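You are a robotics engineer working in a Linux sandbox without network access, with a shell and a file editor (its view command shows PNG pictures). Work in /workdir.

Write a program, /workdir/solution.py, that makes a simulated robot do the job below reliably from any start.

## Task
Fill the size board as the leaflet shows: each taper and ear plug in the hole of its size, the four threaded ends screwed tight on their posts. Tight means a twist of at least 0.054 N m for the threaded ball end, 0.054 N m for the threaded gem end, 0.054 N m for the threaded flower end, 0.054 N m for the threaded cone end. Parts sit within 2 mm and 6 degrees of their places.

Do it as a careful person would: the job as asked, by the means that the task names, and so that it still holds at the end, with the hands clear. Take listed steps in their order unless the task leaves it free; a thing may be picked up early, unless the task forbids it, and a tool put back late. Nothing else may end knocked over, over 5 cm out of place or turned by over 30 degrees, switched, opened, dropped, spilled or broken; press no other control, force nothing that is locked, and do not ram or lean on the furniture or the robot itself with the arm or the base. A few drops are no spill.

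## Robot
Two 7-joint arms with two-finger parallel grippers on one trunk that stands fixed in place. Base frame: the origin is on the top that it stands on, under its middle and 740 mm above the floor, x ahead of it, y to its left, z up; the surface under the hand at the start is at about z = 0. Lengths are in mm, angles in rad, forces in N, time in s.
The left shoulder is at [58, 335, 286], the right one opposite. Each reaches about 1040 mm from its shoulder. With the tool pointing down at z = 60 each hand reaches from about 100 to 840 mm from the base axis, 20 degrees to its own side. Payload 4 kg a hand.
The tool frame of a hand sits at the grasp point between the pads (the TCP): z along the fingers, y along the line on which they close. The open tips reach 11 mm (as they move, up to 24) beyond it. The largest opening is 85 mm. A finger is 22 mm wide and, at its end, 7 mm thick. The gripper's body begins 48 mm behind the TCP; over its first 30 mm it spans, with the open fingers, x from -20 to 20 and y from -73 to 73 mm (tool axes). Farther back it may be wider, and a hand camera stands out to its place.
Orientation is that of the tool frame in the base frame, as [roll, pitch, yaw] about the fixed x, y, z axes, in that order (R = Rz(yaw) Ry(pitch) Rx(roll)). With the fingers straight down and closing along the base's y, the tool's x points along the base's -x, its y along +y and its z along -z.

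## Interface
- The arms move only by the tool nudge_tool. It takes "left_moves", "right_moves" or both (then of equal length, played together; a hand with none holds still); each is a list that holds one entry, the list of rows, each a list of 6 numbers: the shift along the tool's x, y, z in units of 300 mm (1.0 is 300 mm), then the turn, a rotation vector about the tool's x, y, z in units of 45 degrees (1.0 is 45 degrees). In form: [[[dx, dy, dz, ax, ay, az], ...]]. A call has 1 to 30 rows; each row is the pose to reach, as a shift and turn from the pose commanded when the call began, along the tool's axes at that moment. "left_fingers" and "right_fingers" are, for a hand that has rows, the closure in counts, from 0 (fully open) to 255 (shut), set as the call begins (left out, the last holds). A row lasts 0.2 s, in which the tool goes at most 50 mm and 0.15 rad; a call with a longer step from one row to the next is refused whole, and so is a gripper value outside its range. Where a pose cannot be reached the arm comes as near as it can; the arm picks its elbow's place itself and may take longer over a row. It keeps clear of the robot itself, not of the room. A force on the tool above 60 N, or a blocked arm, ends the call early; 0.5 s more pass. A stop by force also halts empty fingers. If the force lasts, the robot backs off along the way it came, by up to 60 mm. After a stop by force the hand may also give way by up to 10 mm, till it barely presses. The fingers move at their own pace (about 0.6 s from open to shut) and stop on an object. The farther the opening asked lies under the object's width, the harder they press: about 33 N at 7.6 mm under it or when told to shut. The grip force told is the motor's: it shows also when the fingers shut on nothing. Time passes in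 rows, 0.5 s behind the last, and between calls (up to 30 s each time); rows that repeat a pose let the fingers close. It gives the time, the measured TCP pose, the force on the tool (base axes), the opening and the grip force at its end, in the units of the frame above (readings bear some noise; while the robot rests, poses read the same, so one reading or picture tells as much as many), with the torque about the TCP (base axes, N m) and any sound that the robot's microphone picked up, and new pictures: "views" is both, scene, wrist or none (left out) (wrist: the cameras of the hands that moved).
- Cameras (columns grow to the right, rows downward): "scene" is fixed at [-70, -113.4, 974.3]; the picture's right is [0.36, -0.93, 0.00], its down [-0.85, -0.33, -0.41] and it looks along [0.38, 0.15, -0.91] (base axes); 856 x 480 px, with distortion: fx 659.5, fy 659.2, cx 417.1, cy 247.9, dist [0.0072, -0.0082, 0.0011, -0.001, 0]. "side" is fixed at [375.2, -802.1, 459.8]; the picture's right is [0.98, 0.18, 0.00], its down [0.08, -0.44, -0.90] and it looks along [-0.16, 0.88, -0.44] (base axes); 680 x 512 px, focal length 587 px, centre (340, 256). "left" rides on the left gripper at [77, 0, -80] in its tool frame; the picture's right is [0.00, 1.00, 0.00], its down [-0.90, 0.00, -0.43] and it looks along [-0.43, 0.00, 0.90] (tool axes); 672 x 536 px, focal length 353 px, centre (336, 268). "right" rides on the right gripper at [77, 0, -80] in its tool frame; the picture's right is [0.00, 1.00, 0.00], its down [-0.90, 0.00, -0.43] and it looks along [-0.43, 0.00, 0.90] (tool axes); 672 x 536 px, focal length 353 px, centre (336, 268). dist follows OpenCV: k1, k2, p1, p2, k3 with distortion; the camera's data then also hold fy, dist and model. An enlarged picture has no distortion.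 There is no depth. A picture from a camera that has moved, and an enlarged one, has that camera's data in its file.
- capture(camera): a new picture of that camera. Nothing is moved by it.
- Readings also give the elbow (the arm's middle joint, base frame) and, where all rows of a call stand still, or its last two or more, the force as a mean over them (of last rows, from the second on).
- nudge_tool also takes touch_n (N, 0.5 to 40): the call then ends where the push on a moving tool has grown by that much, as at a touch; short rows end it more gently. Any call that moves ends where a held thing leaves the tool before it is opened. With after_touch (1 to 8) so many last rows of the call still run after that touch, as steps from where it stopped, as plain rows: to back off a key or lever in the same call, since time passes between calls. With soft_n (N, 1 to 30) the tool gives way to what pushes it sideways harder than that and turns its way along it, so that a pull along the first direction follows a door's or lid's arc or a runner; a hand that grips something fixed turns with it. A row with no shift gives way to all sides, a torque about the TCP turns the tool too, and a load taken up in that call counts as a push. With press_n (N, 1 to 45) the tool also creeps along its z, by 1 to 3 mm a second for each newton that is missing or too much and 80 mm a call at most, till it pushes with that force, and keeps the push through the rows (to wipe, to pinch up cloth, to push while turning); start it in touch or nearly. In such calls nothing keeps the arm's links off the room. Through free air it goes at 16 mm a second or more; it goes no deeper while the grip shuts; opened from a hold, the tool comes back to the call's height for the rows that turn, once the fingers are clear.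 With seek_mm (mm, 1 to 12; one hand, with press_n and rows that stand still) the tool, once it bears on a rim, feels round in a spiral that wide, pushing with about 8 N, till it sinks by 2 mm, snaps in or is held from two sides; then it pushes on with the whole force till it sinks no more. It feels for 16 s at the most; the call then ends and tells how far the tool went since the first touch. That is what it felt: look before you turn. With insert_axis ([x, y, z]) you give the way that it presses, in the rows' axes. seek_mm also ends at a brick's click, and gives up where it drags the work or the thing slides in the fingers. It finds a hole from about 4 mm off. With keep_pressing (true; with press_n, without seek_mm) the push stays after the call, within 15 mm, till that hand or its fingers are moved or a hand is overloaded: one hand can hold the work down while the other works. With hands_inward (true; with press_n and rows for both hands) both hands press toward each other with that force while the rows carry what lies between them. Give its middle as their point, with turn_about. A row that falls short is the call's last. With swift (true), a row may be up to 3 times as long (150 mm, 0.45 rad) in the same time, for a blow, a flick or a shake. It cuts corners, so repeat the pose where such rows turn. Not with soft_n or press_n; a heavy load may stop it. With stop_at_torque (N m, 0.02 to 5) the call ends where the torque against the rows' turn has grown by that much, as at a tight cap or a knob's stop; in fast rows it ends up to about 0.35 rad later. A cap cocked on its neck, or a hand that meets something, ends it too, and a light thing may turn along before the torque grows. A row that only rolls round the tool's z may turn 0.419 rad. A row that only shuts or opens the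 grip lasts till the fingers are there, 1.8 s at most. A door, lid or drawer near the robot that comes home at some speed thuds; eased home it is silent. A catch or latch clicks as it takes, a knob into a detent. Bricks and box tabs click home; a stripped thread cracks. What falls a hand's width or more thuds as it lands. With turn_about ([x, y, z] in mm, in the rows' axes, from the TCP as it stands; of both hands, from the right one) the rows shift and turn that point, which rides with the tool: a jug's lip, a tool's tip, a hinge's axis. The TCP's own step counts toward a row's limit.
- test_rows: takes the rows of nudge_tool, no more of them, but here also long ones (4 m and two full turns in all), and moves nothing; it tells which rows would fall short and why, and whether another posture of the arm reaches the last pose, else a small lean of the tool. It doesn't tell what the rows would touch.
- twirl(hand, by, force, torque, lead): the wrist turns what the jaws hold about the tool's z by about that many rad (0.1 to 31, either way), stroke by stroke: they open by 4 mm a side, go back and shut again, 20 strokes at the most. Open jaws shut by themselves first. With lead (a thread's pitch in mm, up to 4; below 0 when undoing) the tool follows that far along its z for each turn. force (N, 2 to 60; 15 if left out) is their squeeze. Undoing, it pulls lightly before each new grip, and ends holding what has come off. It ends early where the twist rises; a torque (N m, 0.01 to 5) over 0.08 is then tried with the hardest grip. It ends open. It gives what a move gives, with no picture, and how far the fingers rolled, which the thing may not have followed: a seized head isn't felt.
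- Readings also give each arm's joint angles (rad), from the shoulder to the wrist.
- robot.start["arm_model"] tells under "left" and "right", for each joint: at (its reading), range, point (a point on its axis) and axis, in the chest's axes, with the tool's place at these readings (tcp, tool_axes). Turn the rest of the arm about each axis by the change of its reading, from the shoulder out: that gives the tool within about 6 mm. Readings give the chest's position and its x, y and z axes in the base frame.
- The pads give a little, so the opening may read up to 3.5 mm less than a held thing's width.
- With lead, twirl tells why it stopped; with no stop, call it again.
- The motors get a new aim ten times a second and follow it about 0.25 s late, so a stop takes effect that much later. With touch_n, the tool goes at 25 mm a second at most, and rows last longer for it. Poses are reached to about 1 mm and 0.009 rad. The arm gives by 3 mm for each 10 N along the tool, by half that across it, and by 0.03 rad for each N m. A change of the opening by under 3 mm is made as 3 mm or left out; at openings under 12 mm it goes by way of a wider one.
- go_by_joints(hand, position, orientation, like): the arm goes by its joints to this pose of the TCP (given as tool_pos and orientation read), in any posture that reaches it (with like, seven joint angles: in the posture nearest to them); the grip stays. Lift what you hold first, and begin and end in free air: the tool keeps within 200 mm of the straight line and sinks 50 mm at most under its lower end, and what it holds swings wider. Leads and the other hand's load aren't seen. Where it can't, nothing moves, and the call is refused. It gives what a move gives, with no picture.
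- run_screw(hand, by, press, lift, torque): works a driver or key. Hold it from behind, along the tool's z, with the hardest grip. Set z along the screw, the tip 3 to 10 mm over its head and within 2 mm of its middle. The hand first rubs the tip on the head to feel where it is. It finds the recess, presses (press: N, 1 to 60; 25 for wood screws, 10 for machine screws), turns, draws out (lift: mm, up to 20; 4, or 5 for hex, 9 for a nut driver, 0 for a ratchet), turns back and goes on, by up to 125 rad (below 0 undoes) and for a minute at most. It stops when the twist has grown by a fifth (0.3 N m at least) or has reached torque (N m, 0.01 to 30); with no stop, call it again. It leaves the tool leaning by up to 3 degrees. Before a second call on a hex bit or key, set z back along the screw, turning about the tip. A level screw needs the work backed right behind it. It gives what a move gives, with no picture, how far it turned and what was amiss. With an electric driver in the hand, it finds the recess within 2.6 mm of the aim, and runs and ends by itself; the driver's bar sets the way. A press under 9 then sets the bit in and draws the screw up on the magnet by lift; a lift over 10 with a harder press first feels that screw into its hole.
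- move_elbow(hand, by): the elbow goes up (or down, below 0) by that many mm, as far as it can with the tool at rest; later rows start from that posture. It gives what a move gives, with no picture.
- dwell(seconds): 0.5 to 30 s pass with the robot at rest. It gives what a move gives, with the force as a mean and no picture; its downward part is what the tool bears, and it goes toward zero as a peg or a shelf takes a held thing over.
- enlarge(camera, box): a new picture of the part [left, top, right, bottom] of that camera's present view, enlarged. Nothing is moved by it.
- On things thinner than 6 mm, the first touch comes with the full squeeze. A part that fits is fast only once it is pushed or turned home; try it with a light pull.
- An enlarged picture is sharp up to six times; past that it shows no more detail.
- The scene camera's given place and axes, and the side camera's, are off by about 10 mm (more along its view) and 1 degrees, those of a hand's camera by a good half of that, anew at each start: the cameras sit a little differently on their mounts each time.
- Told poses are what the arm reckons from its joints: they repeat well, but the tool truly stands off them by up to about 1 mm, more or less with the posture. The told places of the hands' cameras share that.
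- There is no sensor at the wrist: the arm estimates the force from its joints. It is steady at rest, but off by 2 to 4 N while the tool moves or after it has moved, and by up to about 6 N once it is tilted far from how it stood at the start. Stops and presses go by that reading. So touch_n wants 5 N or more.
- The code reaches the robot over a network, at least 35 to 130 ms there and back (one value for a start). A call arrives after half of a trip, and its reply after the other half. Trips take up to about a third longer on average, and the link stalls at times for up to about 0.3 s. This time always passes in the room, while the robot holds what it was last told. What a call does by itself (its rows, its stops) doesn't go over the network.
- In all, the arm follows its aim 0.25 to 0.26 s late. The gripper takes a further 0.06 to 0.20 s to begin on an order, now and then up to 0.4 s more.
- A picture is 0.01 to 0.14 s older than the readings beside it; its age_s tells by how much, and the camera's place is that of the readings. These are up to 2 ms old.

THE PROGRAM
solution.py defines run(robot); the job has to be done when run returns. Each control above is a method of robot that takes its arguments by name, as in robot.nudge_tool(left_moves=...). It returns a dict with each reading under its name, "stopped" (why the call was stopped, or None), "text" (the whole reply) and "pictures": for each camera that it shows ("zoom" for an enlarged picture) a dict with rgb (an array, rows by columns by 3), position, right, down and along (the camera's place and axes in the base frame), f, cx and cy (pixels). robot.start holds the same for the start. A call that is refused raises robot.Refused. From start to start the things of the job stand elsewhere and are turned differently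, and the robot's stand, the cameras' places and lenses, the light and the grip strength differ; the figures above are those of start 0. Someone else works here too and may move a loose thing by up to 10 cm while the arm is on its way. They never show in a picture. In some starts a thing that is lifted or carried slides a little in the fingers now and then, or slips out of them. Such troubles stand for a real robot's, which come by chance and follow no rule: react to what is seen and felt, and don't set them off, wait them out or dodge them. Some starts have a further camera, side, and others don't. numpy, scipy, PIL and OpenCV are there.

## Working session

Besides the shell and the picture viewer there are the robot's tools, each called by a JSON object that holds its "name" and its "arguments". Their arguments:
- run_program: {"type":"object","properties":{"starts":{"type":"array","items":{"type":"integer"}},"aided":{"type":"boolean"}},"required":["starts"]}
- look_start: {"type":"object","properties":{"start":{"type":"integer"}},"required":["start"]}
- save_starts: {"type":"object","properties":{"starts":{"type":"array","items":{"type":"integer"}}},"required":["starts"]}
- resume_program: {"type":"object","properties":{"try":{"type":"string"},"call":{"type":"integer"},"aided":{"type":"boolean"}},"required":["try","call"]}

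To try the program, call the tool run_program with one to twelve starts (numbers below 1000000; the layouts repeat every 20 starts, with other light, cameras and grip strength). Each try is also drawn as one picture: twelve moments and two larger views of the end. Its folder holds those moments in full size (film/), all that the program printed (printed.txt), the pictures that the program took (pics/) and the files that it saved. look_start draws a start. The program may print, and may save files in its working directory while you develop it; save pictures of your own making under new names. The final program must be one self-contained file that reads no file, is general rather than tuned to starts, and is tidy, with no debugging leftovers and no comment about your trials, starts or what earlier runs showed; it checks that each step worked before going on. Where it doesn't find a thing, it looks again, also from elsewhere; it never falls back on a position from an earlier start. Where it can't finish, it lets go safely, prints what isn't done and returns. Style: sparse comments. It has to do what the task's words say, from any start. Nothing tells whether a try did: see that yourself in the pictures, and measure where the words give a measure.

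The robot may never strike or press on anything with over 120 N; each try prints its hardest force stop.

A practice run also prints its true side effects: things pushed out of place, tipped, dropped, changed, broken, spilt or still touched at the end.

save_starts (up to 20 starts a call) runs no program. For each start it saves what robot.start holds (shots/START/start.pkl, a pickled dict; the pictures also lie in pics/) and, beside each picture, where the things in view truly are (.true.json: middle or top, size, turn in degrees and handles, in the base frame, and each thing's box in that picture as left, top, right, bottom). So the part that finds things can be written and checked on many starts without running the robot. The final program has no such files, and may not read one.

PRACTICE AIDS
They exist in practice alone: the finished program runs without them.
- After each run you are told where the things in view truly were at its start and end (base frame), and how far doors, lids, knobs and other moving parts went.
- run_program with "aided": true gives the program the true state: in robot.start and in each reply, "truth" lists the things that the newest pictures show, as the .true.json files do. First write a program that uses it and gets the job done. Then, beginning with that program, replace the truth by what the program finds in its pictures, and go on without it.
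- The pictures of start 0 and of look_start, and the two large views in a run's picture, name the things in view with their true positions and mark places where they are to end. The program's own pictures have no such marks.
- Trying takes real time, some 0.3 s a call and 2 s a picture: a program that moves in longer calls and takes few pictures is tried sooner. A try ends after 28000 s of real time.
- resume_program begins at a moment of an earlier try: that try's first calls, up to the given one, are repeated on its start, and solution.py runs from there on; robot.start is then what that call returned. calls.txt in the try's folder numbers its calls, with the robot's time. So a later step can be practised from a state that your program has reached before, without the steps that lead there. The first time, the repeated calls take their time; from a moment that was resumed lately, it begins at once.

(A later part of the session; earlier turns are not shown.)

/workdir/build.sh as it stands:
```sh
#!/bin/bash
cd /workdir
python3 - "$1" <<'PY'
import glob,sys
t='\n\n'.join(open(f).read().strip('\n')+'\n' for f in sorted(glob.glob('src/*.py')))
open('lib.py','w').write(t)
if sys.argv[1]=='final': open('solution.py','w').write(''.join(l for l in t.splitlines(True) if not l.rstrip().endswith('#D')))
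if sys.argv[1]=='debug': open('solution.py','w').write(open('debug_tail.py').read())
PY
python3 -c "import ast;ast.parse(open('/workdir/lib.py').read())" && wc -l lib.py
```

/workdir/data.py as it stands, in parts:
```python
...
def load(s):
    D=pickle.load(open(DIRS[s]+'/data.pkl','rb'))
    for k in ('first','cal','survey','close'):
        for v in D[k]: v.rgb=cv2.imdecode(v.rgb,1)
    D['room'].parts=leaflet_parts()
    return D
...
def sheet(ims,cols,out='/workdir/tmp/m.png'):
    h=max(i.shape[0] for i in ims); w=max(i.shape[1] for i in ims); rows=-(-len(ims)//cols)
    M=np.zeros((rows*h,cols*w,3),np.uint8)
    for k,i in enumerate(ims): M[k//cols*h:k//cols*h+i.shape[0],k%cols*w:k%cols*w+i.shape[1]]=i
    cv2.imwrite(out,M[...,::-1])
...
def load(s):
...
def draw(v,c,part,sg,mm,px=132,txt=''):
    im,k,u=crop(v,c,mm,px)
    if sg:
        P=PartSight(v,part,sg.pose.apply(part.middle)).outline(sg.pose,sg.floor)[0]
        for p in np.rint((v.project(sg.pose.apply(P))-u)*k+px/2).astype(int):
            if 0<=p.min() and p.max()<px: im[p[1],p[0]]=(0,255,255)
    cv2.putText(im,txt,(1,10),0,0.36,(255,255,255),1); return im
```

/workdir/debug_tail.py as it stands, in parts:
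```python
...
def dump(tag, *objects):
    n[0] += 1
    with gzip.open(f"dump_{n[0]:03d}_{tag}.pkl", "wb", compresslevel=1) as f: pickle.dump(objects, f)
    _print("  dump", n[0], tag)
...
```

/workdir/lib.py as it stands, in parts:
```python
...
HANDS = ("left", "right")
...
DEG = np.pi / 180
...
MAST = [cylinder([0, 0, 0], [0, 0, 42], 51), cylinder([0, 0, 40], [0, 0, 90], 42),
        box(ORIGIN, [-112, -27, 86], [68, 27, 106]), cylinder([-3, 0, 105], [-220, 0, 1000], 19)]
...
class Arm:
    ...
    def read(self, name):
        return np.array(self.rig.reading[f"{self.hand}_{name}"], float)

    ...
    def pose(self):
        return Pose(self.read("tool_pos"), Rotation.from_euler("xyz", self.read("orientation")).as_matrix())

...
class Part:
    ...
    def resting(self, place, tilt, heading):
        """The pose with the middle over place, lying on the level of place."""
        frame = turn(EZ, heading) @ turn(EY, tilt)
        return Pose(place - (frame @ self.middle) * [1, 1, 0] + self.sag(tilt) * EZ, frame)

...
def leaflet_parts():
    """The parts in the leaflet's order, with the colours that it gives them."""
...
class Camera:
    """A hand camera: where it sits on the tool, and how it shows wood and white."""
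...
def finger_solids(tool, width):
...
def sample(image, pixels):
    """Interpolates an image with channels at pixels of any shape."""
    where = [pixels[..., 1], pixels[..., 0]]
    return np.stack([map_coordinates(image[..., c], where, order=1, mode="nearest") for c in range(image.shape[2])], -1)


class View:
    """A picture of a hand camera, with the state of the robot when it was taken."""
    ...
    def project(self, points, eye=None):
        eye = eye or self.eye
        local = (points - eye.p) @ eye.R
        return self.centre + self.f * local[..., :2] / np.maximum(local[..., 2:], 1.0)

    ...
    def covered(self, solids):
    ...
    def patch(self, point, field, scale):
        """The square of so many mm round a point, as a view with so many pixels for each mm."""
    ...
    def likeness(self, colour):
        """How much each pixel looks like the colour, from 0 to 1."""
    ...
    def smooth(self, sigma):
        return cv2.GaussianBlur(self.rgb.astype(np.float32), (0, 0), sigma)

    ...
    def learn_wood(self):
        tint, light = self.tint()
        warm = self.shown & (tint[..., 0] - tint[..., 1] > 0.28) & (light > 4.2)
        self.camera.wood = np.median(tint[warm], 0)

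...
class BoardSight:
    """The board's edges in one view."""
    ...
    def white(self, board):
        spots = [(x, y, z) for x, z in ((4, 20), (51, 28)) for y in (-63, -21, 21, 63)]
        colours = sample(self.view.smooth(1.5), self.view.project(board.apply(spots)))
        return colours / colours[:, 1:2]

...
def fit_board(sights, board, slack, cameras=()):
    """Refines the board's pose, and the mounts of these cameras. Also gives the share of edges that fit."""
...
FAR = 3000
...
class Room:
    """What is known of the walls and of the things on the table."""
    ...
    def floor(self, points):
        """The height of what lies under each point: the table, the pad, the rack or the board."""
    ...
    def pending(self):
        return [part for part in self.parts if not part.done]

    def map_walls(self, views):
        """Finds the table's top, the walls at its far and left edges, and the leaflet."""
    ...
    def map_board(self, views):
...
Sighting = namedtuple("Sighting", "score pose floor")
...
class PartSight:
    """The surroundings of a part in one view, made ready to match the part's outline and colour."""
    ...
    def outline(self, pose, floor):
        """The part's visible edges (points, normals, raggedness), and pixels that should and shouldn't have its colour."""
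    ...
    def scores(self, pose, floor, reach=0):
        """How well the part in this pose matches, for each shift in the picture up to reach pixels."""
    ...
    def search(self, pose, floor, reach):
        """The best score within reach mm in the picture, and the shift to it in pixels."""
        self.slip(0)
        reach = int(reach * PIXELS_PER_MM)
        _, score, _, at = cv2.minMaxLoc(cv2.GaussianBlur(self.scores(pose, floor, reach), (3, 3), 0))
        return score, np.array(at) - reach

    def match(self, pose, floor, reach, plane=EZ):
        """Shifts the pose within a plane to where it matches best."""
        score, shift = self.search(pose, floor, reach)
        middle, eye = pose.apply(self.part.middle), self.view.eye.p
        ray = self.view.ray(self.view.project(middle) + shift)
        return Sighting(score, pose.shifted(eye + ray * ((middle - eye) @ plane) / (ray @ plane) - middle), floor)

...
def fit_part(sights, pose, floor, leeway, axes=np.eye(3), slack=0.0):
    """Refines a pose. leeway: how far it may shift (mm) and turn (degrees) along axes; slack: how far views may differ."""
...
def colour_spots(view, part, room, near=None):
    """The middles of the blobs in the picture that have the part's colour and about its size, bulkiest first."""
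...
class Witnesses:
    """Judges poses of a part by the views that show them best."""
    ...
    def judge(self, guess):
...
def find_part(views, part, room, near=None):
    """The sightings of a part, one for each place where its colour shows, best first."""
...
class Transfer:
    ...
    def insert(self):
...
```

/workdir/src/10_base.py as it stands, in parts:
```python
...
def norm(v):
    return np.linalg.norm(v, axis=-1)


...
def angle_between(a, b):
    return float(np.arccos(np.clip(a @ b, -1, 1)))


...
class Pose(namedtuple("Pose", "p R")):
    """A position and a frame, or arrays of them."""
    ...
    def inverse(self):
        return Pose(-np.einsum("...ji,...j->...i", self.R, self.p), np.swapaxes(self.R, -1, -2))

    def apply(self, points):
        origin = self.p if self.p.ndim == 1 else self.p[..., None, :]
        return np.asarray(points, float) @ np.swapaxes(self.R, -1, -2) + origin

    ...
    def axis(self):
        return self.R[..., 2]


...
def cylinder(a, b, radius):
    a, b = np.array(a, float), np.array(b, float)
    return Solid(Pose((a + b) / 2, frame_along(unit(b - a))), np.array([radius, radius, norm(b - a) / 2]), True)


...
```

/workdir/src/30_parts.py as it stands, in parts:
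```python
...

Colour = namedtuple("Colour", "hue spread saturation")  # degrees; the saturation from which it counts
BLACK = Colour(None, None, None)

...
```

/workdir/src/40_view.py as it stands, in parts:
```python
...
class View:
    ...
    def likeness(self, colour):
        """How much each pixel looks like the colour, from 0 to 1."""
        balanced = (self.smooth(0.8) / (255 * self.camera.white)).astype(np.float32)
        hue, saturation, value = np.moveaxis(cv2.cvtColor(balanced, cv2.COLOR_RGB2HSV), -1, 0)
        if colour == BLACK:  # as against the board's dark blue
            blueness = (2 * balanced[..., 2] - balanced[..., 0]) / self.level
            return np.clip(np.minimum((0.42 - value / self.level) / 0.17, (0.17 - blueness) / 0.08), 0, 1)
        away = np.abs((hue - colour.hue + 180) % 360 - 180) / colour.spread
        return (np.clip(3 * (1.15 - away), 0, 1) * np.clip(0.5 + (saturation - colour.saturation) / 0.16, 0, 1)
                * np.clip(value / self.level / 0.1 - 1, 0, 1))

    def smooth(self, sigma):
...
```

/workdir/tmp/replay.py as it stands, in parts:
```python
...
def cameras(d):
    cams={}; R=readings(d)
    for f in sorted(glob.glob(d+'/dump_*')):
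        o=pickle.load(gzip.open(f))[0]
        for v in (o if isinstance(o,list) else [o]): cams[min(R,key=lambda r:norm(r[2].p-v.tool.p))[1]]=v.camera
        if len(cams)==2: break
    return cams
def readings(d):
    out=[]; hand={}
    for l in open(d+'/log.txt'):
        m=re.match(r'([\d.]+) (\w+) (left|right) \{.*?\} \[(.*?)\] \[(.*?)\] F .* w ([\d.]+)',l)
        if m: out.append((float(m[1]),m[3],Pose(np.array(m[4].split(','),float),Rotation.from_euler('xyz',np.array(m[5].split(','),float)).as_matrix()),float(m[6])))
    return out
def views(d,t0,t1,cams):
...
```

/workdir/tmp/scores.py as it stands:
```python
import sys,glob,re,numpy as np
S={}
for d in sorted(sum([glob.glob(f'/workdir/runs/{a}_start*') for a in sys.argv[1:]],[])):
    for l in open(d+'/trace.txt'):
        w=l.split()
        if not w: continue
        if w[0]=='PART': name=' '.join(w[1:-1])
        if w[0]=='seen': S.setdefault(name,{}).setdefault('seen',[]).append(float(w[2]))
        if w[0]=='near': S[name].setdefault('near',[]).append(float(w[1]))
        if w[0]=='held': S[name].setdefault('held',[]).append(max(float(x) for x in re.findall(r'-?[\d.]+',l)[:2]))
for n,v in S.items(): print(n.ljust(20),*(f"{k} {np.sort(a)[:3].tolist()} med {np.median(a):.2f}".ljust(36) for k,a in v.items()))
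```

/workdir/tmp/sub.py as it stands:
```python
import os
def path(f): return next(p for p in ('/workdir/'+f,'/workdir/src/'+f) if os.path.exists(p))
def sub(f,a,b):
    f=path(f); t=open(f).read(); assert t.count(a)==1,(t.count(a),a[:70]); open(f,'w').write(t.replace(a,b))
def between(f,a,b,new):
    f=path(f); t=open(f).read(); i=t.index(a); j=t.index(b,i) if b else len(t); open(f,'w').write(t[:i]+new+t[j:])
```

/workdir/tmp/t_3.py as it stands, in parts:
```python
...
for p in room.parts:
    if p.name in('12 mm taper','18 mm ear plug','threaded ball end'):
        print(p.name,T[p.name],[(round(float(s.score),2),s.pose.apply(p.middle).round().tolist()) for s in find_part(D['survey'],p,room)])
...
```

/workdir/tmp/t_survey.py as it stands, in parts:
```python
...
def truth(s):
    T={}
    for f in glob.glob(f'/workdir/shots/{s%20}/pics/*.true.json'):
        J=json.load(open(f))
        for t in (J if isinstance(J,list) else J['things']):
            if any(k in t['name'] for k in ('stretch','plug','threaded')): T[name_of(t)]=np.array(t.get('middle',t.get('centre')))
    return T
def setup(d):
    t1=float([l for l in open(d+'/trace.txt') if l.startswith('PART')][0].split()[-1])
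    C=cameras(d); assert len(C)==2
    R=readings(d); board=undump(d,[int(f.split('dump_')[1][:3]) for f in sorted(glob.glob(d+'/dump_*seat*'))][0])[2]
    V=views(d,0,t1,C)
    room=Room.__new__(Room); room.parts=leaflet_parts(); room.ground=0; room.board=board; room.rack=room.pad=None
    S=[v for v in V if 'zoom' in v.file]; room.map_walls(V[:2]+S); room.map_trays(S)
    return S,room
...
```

View /workdir/tmp/o.png

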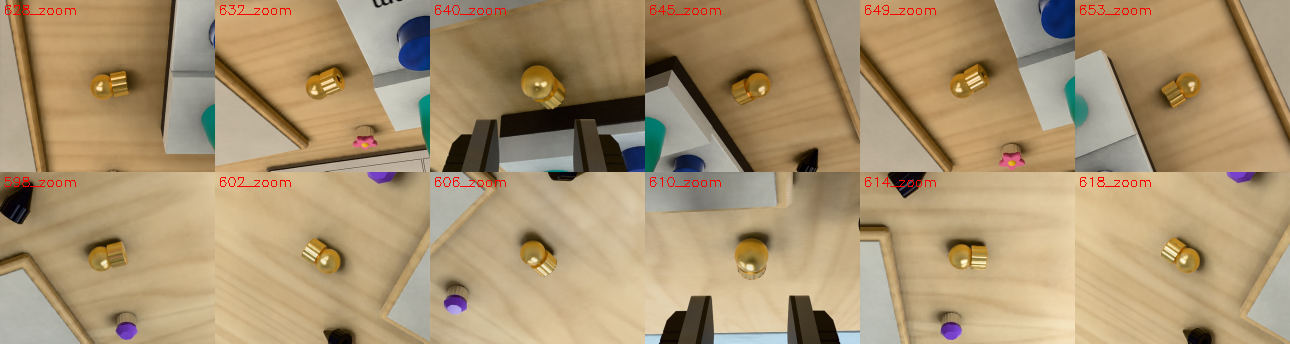

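```bash
cd /workdir; cat >> tmp/replay.py <<'E'
def json_views(d):
    """All views of a run without a log: tool poses from the told cameras; calibrated from the run's own pictures."""
    fs=sorted(glob.glob(d+'/pics/*.png'),key=lambda f:int(f.split('/')[-1].split('_')[0]))
    told=Pose(np.array([77.,0,-80]),Rotation.from_matrix(np.array([[0,1,0],[-.9,0,-.43],[-.43,0,.9]]).T).as_matrix())
    cams={}
    for h in HANDS:
        c=cams[h]=Camera.__new__(Camera); c.told=c.mount=told; c.wood=c.white=None
    V={}
    for f in fs:
        n,kind=f.split('/')[-1][:-4].split('_')
        if n=='000': continue
        J=json.load(open(f[:-3]+'json')); v=View.__new__(View); v.file=f; v.camera=cams.get(kind)
        v.tool=Pose(np.array(J['position']),Rotation.from_matrix(np.array([J['right'],J['down'],J['along']]).T).as_matrix())@told.inverse()
        v.f=J['f']; v.centre=np.array([J['cx'],J['cy']])-0.5; V[int(n)]=v
    def ready(v,camera=None,w=85):
        v=copy.copy(v); v.camera=camera or v.camera
        v.rgb=cv2.imread(v.file)[...,::-1].copy(); v.size=np.array(v.rgb.shape[1::-1]); v.level=float(np.percentile(v.rgb.max(-1),70))/255
        v.shown=~v.covered(MAST+[cylinder([58,s*335,0],[58,s*335,330],48) for s in (1,-1)]+finger_solids(v.tool,w)); return v
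    first=[ready(v) for v in list(V.values())[:12]]
    for v in first[:2]: v.learn_wood()
    room=Room.__new__(Room); room.parts=leaflet_parts(); room.ground=0; room.board=room.rack=room.pad=None
    room.map_walls(first[:2]); room.map_board(first[:2])
    for W in (first[2:7],first[7:12]):
        S=[BoardSight(v,room.pending(),[]) for v in W]; room.board,q=fit_board(S,room.board,18,[W[0].camera]); W[0].camera.white=np.median(np.vstack([s.white(room.board) for s in S]),0)
    return V,ready,cams,room
E
cat > tmp/t_ball.py <<'E'
import sys; sys.path.insert(0,'/workdir/tmp')
from t_survey import *
import os
def cases():
    out=[]
    for s,ns,h in ((28,(628,632),None),(28,(645,649,653),None),(18,(598,602,606),None),(18,(614,618,623),None)):
        V,ready,cams,room=json_views(f'/workdir/runs/022_start{s}'); p=room.parts[10]; c=truth(s)[p.name]
        W=[max((ready(V[n],cams[h],30) for h in HANDS),key=lambda v:-norm(v.project(c)-min(colour_spots(v,p,room,c) or [np.zeros(2)],key=lambda q:norm(q-v.project(c))))) for n in ns]
        out.append((s,W,room,c))
    for d in sorted(glob.glob('/workdir/runs/023_start*')+glob.glob('/workdir/runs/016_start*')):
        s=int(d.split('start')[1]); L=open(d+'/trace.txt').read().split('\n'); k=[i for i,l in enumerate(L) if l.startswith('PART threaded ball')][0]
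        if not L[k+1].startswith('  seen'): continue
        n=int(L[k+1].split()[1]); S,room=setup(d); t=float(L[k].split()[-1]); c=truth(s)['threaded ball end']
        out.append((s,views(d,t+1,t+90,cameras(d))[:n],room,c))
    return out
if not os.path.exists('/workdir/tmp/ball.pkl'): pickle.dump(cases(),open('/workdir/tmp/ball.pkl','wb'))
ims=[]
for s,V,room,c in pickle.load(open('/workdir/tmp/ball.pkl','rb')):
    room.parts=leaflet_parts(); p=room.parts[10]; W=Witnesses(V,p,room); fl=float(room.floor(c))
    F=find_part(V,p,room,c)[0]
    fits=[W.judge(Sighting(0,p.resting(np.r_[c[:2],fl],88*DEG,h*DEG),fl)) for h in range(0,360,30)]
    b=max(fits,key=lambda f:f.score); o=max([f.score for f in fits if f.pose.axis@b.pose.axis<0.8])
    print(s,len(V),'found',round(F.score,2),'best',round(b.score,2),'angle',round(angle_between(F.pose.axis,b.pose.axis)/DEG),'other',round(o,2))
    if len(ims)<24:
        for v in V[:2]:
            like=v.likeness(p.colour); w=copy.copy(v); w.rgb=(np.dstack([like]*3)*255).astype(np.uint8)
            ims+=[draw(v,c,p,F,36,160),draw(w,c,p,b,36,160)]
sheet(ims,8)
E
python3 tmp/t_ball.py
```

```text
28 2 found 0.6 best 0.61 angle 0 other 0.51
28 3 found 0.66 best 0.66 angle 0 other 0.56
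18 3 found 0.62 best 0.6 angle 0 other 0.44
18 3 found 0.64 best 0.64 angle 0 other 0.43
10 3 found 0.64 best 0.64 angle 0 other 0.46
11 3 found 0.71 best 0.71 angle 0 other 0.47
12 2 found 0.72 best 0.71 angle 0 other 0.48
15 3 found 0.58 best 0.63 angle 23 other 0.54
16 3 found 0.61 best 0.61 angle 13 other 0.52
9 2 found 0.74 best 0.74 angle 0 other 0.62
142 2 found 0.73 best 0.55 angle 39 other 0.49
263 3 found 0.67 best 0.67 angle 0 other 0.45
384 3 found 0.73 best 0.73 angle 0 other 0.62
405 3 found 0.74 best 0.74 angle 0 other 0.58
529 2 found 0.81 best 0.8 angle 0 other 0.65
650 3 found 0.65 best 0.65 angle 0 other 0.47
771 3 found 0.7 best 0.71 angle 0 other 0.48
892 3 found 0.66 best 0.58 angle 0 other 0.48
```

View /workdir/tmp/m.png

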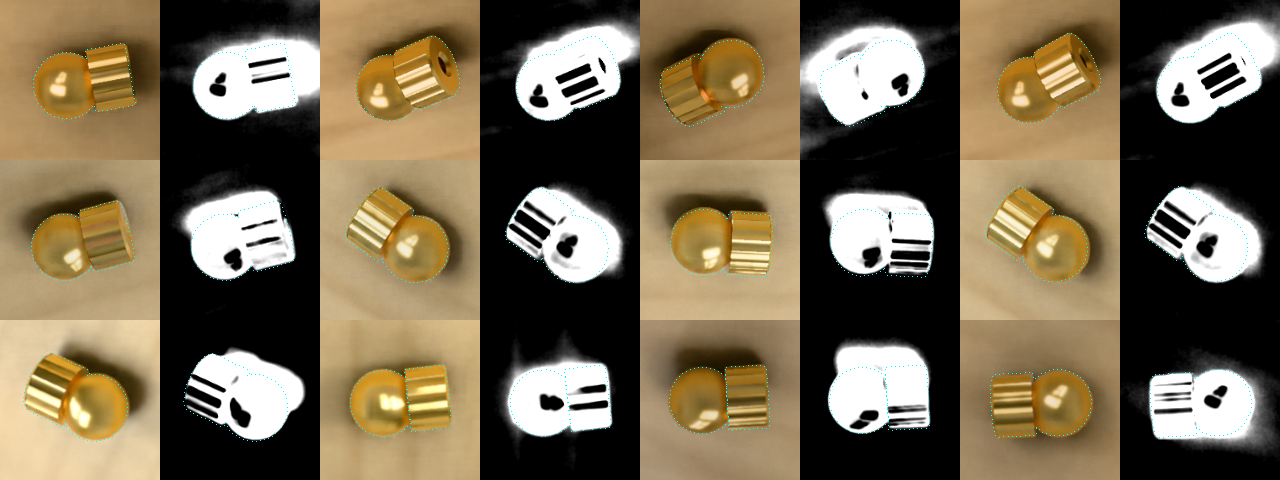

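```bash
cd /workdir; cat > tmp/t_ball2.py <<'E'
import sys; sys.path.insert(0,'/workdir/tmp')
from t_survey import *
C=pickle.load(open('/workdir/tmp/ball.pkl','rb')); ims=[]
for (s,W,room,c),n in ((C[0],640),(C[2],610)):
    V,ready,cams,_=json_views(f'/workdir/runs/022_start{s}'); room.parts=leaflet_parts(); p=room.parts[10]
    F=find_part(W,p,room,c)[0]
    for h in HANDS:
        v=ready(V[n],cams[h],29); S=PartSight(v,p,c); m=S.match(F.pose,0,8); f=fit_part([S],m.pose,0,[5,5,.02,.05,.05,2])
        print(s,h,round(m.score,2),round(f.score,2),(f.pose.p-F.pose.p).round(1), 'tool',v.tool.R.round(2).tolist(),F.pose.axis)
        w=copy.copy(v); w.rgb=(np.dstack([v.likeness(p.colour)]*3)*255).astype(np.uint8)
        ims+=[draw(v,c,p,F,50,220),draw(v,c,p,f,50,220),draw(w,c,p,f,50,220)]
sheet(ims,6)
E
python3 tmp/t_ball2.py
```

```text
28 left 0.39 0.38 [ 0.4 -0.6 -0. ] tool [[-0.25, -0.96, 0.15], [-0.83, 0.29, 0.48], [-0.5, -0.0, -0.86]] [ 0.18 -0.98  0.04]
28 right 0.43 0.45 [-1.  -8.2 -0. ] tool [[-0.25, -0.96, 0.15], [-0.83, 0.29, 0.48], [-0.5, -0.0, -0.86]] [ 0.18 -0.98  0.04]
18 left 0.73 0.72 [-7.9 -1.7  0. ] tool [[0.07, 1.0, -0.06], [0.77, -0.09, -0.64], [-0.64, 0.0, -0.77]] [0.1  0.99 0.04]
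18 right 0.68 0.74 [0.9 8.6 0. ] tool [[0.07, 1.0, -0.06], [0.77, -0.09, -0.64], [-0.64, 0.0, -0.77]] [0.1  0.99 0.04]
```

View /workdir/tmp/m.png

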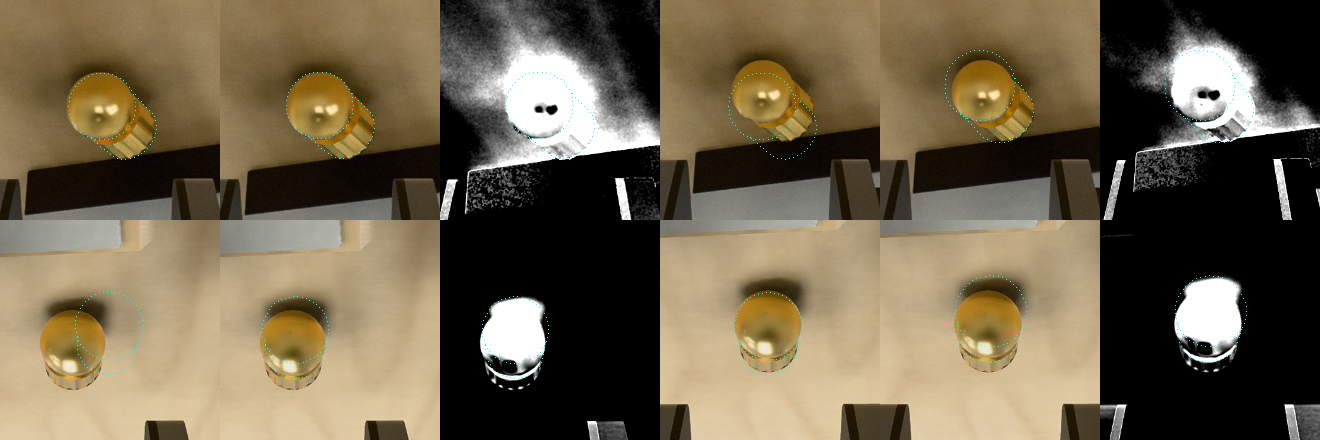

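```bash
cd /workdir; cat > tmp/mkwarm.py <<'E'
import sys; sys.path.insert(0,'/workdir/tmp')
from t_survey import *
out=[]
for d in sorted(glob.glob('/workdir/runs/023_start*')+glob.glob('/workdir/runs/016_start*')):
    s=int(d.split('start')[1]); L=open(d+'/trace.txt').read().split('\n'); S,room=setup(d); cams=cameras(d)
    for k,l in enumerate(L):
        if not l.startswith('PART') or not L[k+1].startswith('  seen') or not L[k+2].startswith('  plan'): continue
        name=' '.join(l.split()[1:-1])
        if name not in('12 mm taper','14 mm ear plug','18 mm ear plug','threaded ball end'): continue
        n=int(L[k+1].split()[1]); t=float(l.split()[-1]); c=np.array(re.search(r'\[(.*)\]',L[k+1])[1].split(),float)
        p=[p for p in room.parts if p.name==name][0]; V=views(d,t+1,t+120,cams)
        F=find_part(V[:n],p,room,c)
        if not F or len(V)<n+2 or 'near 0.0' in L[k+3]: continue
        R=readings(d); tg=[r for r in R if r[0]>t and r[3]<25 and abs(r[3]-2*p.radius)<1.5]
        held=(V[n+1],V[n+1].tool@tg[0][2].inverse()@F[0].pose) if tg and 'zoom' in V[n+1].file else None
        small=lambda v,c: (lambda w:(setattr(w,'level',v.level),w)[1])(v.patch(c,p.height+50,3.0))
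        out.append((s,name,[small(v,c) for v in V[:n+1]],F[0],held and (small(held[0],held[1].apply(p.middle)),held[1])))
C=pickle.load(open('/workdir/tmp/ball.pkl','rb'))
for (s,W,room,c),n,h in ((C[0],640,'left'),(C[2],610,'right')):
    V,ready,cams,_=json_views(f'/workdir/runs/022_start{s}'); p=leaflet_parts()[10]
    out.append((s,p.name,[v.patch(c,72,3.) for v in W+[ready(V[n],cams[h],29)]],find_part(W,p,room,c)[0],None))
pickle.dump(out,open('/workdir/tmp/warm.pkl','wb')); print(len(out))
E
python3 tmp/mkwarm.py; cat > tmp/t_warm.py <<'E'
import sys; sys.path.insert(0,'/workdir/tmp')
from replay import *
P={p.name:p for p in leaflet_parts()}; A={}
def feat(v):
    b=(v.smooth(0.8)/(255*v.camera.white)).astype(np.float32); h,s,val=np.moveaxis(cv2.cvtColor(b,cv2.COLOR_RGB2HSV),-1,0)
    return np.dstack([h,s,val/v.level,s*val/v.level])
for s,name,V,F,held in pickle.load(open('/workdir/tmp/warm.pkl','rb')):
    p=P[name]
    for kind,v,pose in [('free',v,F.pose) for v in V]+([('held',*held)] if held else []):
        S=PartSight(v,p,pose.apply(p.middle)); _,_,_,i,o=S.outline(pose,F.floor if kind=='free' else -999); f=feat(S.view); like=S.colour[...,None]
        A.setdefault((name,kind,'in'),[]).append(sample(f,i)[sample(like,i)[:,0]>0.5]); A.setdefault((name,kind,'out'),[]).append(sample(f,o)[sample(like,o)[:,0]>0.5])
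for k,v in sorted(A.items()):
    v=np.vstack(v); print(k,len(v),*(f'{n} {np.percentile(v[:,j],[5,25,50,75,95]).round(2)}' for j,n in ((1,'sat'),(2,'val'),(3,'chroma'))))
E
python3 tmp/t_warm.py
```

```text
79
('12 mm taper', 'free', 'in') 3614 sat [0.78 0.88 0.93 0.96 0.98] val [0.55 0.62 0.73 0.86 0.99] chroma [0.47 0.56 0.66 0.8  0.93]
('12 mm taper', 'free', 'out') 6 sat [0.71 0.73 0.81 0.82 0.84] val [0.36 0.37 0.38 0.41 0.42] chroma [0.3  0.3  0.3  0.3  0.31]
('12 mm taper', 'held', 'in') 1425 sat [0.8  0.93 0.98 0.99 1.  ] val [0.2  0.43 0.67 0.82 1.01] chroma [0.19 0.41 0.62 0.78 0.95]
('12 mm taper', 'held', 'out') 461 sat [0.7  0.77 0.84 0.88 0.91] val [0.16 0.23 0.28 0.34 0.4 ] chroma [0.13 0.19 0.24 0.28 0.31]
('14 mm ear plug', 'free', 'in') 3753 sat [0.73 0.88 0.92 0.96 0.99] val [0.5  0.69 0.83 0.94 1.06] chroma [0.46 0.61 0.75 0.86 0.97]
('14 mm ear plug', 'free', 'out') 120 sat [0.67 0.72 0.74 0.82 0.94] val [0.27 0.37 0.79 0.9  1.03] chroma [0.23 0.26 0.57 0.68 0.81]
('14 mm ear plug', 'held', 'in') 1189 sat [0.74 0.87 0.95 0.99 1.  ] val [0.23 0.34 0.49 0.69 0.93] chroma [0.21 0.33 0.45 0.61 0.8 ]
('14 mm ear plug', 'held', 'out') 254 sat [0.68 0.74 0.84 0.89 0.95] val [0.18 0.26 0.31 0.35 0.69] chroma [0.16 0.21 0.25 0.3  0.54]
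('18 mm ear plug', 'free', 'in') 3657 sat [0.69 0.85 0.9  0.94 0.98] val [0.51 0.67 0.85 0.95 1.08] chroma [0.46 0.58 0.73 0.83 0.95]
('18 mm ear plug', 'free', 'out') 358 sat [0.61 0.65 0.7  0.76 0.81] val [0.35 0.39 0.43 0.48 0.67] chroma [0.26 0.28 0.3  0.32 0.46]
('18 mm ear plug', 'held', 'in') 1119 sat [0.69 0.84 0.93 0.99 1.  ] val [0.29 0.4  0.51 0.7  0.95] chroma [0.27 0.37 0.47 0.59 0.79]
('18 mm ear plug', 'held', 'out') 347 sat [0.64 0.72 0.79 0.85 0.94] val [0.16 0.21 0.27 0.32 0.43] chroma [0.12 0.16 0.21 0.26 0.34]
('threaded ball end', 'free', 'in') 7483 sat [0.57 0.65 0.74 0.83 0.93] val [0.65 0.8  0.89 0.96 1.05] chroma [0.45 0.55 0.64 0.74 0.85]
('threaded ball end', 'free', 'out') 1330 sat [0.53 0.58 0.67 0.8  0.92] val [0.21 0.3  0.39 0.52 0.85] chroma [0.18 0.22 0.26 0.3  0.58]
('threaded ball end', 'held', 'in') 1695 sat [0.58 0.71 0.79 0.91 0.98] val [0.19 0.36 0.69 0.91 1.11] chroma [0.17 0.31 0.51 0.66 0.81]
('threaded ball end', 'held', 'out') 658 sat [0.56 0.64 0.71 0.78 0.86] val [0.16 0.19 0.23 0.31 0.87] chroma [0.11 0.13 0.16 0.21 0.62]
```

```bash
cd /workdir; python3 - <<'E'
import sys; sys.path.insert(0,'tmp')
from sub import *
f='src/30_parts.py'
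sub(f,'''Colour = namedtuple("Colour", "hue spread saturation")  # degrees; the saturation from which it counts
''','''Colour = namedtuple("Colour", "hue spread saturation")  # degrees; the saturation from which it counts
''')
f='src/40_view.py'
sub(f,'''        return (np.clip(3 * (1.15 - away), 0, 1) * np.clip(0.5 + (saturation - colour.saturation) / 0.16, 0, 1)
                * np.clip(value / self.level / 0.1 - 1, 0, 1))
''','''        bright = np.clip(value / self.level / 0.1 - 1, 0, 1)
        if 15 < colour.hue < 50:  # wood in shadow has these hues too
            bright *= np.clip((saturation * value / self.level - LO) / SPAN, FLOOR, 1)
        return bright * np.clip(3 * (1.15 - away), 0, 1) * np.clip(0.5 + (saturation - colour.saturation) / 0.16, 0, 1)
''')
E
./build.sh; cat > tmp/t_warm2.py <<'E'
import sys; sys.path.insert(0,'/workdir/tmp')
from replay import *
P={p.name:p for p in leaflet_parts()}; D=pickle.load(open('/workdir/tmp/warm.pkl','rb'))
for lib.LO,lib.SPAN,lib.FLOOR in ((0,1,1),(.27,.14,0),(.24,.16,0),(.24,.18,.25),(.2,.25,0),(.3,.15,.2)):
    A={}
    for s,name,V,F,held in D:
        p=P[name]; c=F.pose.apply(p.middle); k=name[:2] if 'mm' in name else 'ball'
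        for v in V:
            S=PartSight(v,p,c); m=S.match(F.pose,F.floor,8); f=fit_part([S],m.pose,F.floor,[5,5,.02,.05,.05,2])
            A.setdefault((k,'free'),[]).append(f.score); A.setdefault((k,'err'),[]).append(-norm(f.pose.p-F.pose.p))
        if held:
            v,pose=held; S=PartSight(v,p,pose.apply(p.middle),True); f=fit_part([S],pose,-FAR,[2,.1,.1,.3,3,.3],v.tool.R)
            A.setdefault((k,'held'),[]).append(f.score)
    print(lib.LO,lib.SPAN,lib.FLOOR)
    for k in ('12','14','18','ball'): print('  ',k.ljust(5),*(f'{n} {np.sort(A[k,n])[:3].round(2)} {np.median(A[k,n]):.2f}'.ljust(33) for n in ('free','err','held')))
E
python3 tmp/t_warm2.py
```

```text
1964 lib.py
0 1 1
   12    free [0.88 0.89 0.9 ] 0.93        err [-1.96 -1.54 -1.53] -0.50     held [0.54 0.57 0.57] 0.62       
   14    free [0.58 0.72 0.72] 0.79        err [-2.74 -1.84 -1.73] -0.31     held [0.32 0.57 0.62] 0.69       
   18    free [0.62 0.62 0.63] 0.76        err [-1.41 -1.36 -1.22] -0.40     held [0.5  0.51 0.53] 0.61       
   ball  free [0.39 0.45 0.5 ] 0.76        err [-8.67 -1.77 -1.54] -0.36     held [0.   0.36 0.4 ] 0.56       
0.27 0.14 0
   12    free [0.87 0.87 0.89] 0.93        err [-1.96 -1.54 -1.53] -0.50     held [0.68 0.68 0.69] 0.73       
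   14    free [0.6  0.74 0.74] 0.81        err [-1.8  -1.67 -1.49] -0.31     held [0.47 0.49 0.54] 0.68       
   18    free [0.69 0.69 0.71] 0.81        err [-1.46 -1.31 -1.17] -0.40     held [0.65 0.65 0.66] 0.70       
   ball  free [0.5  0.54 0.55] 0.84        err [-1.79 -1.53 -1.42] -0.36     held [0.22 0.42 0.43] 0.63       
0.24 0.16 0
   12    free [0.87 0.88 0.89] 0.93        err [-1.96 -1.54 -1.53] -0.50     held [0.67 0.68 0.69] 0.73       
   14    free [0.59 0.74 0.74] 0.81        err [-1.8  -1.68 -1.49] -0.31     held [0.48 0.5  0.56] 0.69       
   18    free [0.67 0.68 0.7 ] 0.80        err [-1.47 -1.32 -1.18] -0.40     held [0.65 0.68 0.68] 0.71       
   ball  free [0.5  0.54 0.54] 0.84        err [-1.79 -1.53 -1.42] -0.36     held [0.25 0.43 0.43] 0.64       
0.24 0.18 0.25
   12    free [0.87 0.87 0.89] 0.93        err [-1.96 -1.54 -1.53] -0.50     held [0.66 0.67 0.67] 0.71       
   14    free [0.58 0.74 0.74] 0.81        err [-1.8  -1.67 -1.51] -0.31     held [0.42 0.5  0.59] 0.68       
   18    free [0.67 0.68 0.69] 0.80        err [-1.45 -1.31 -1.18] -0.40     held [0.62 0.65 0.65] 0.65       
   ball  free [0.49 0.54 0.54] 0.82        err [-1.78 -1.53 -1.42] -0.36     held [0.11 0.43 0.44] 0.61       
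0.2 0.25 0
   12    free [0.87 0.88 0.89] 0.93        err [-1.97 -1.54 -1.53] -0.50     held [0.66 0.68 0.69] 0.72       
   14    free [0.58 0.74 0.74] 0.81        err [-1.8  -1.67 -1.52] -0.31     held [0.45 0.52 0.56] 0.68       
   18    free [0.67 0.67 0.69] 0.79        err [-1.42 -1.31 -1.18] -0.40     held [0.63 0.66 0.67] 0.68       
   ball  free [0.49 0.54 0.55] 0.83        err [-1.78 -1.53 -1.42] -0.36     held [0.21 0.42 0.43] 0.64       
0.3 0.15 0.2
   12    free [0.87 0.88 0.89] 0.93        err [-1.99 -1.55 -1.54] -0.51     held [0.64 0.66 0.68] 0.71       
   14    free [0.61 0.74 0.74] 0.81        err [-1.77 -1.64 -1.53] -0.32     held [0.39 0.48 0.56] 0.62       
   18    free [0.66 0.69 0.7 ] 0.81        err [-1.4  -1.29 -1.16] -0.42     held [0.6  0.61 0.62] 0.63       
   ball  free [0.5  0.55 0.55] 0.83        err [-1.78 -1.53 -1.42] -0.37     held [0.   0.42 0.42] 0.60       
```

```bash
cd /workdir; python3 - <<'E'
import sys; sys.path.insert(0,'tmp')
from sub import *
sub('src/40_view.py','''        if 15 < colour.hue < 50:  # wood in shadow has these hues too
            bright *= np.clip((saturation * value / self.level - LO) / SPAN, FLOOR, 1)
''','''        if 15 < colour.hue < 50:  # as against wood in shadow
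            bright = np.clip(saturation * value / self.level / 0.16 - 1.5, 0, 1)
''')
E
./build.sh debug; (python3 tmp/t_survey.py '023_*' > tmp/sv_a2.txt 2>&1 &  (python3 tmp/t_survey.py '016_*' > tmp/sv_b2.txt 2>&1;  python3 tmp/t_inv.py 3 6 0 2 > tmp/inv_after.txt 2>&1); wait); cut -c1-330 tmp/sv_a2.txt tmp/sv_b2.txt tmp/inv_after.txt
```

```text
1964 lib.py
142 [] 35
263 [] 64
384 [] 98
405 [] 132
529 [] 172
650 [] 203
771 [('20 mm taper', 0.53), ('threaded cone end', 0.55)] 241
892 [] 276
10 [] 33
11 [('20 mm taper', 0.53), ('threaded cone end', [-1.0, 4.0, 4.0]), ('threaded cone end', 0.51)] 69
12 [] 101
15 [] 138
16 [] 171
9 [] 203
  3 14 mm taper [-1.54  1.58  0.1 ] 0 0 16
  3 16 mm taper [-0.22 -2.36 -0.27] 0 0 16
  3 threaded cone end [-0.25 -4.38 -0.3 ] 114 115 0
3 [-0.25  0.17  0.03] [0.62 1.48 0.24] 25
  6 threaded cone end [-3.63  3.46  4.87] 0 115 0
6 [0.29 0.63 0.03] [1.17 0.91 1.27] 46
  0 14 mm taper [-1.03 -0.48 -3.78] 0 0 0
0 [0.13 0.44 0.02] [0.62 0.55 1.01] 75
  2 12 mm taper [ 1.22 -1.83 -0.5 ] 1 0 16
  2 16 mm taper [ 1.73 -3.07 -0.25] 3 0 16
  2 18 mm taper [ 0.66 -2.58  0.41] 2 0 16
2 [ 0.27 -0.7   0.02] [0.67 1.   0.24] 98
```

```bash
cd /workdir; echo 0.3 > DROP; rm -rf runs/014_* runs/012_* runs/013_*
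```

```text
(no output)
```

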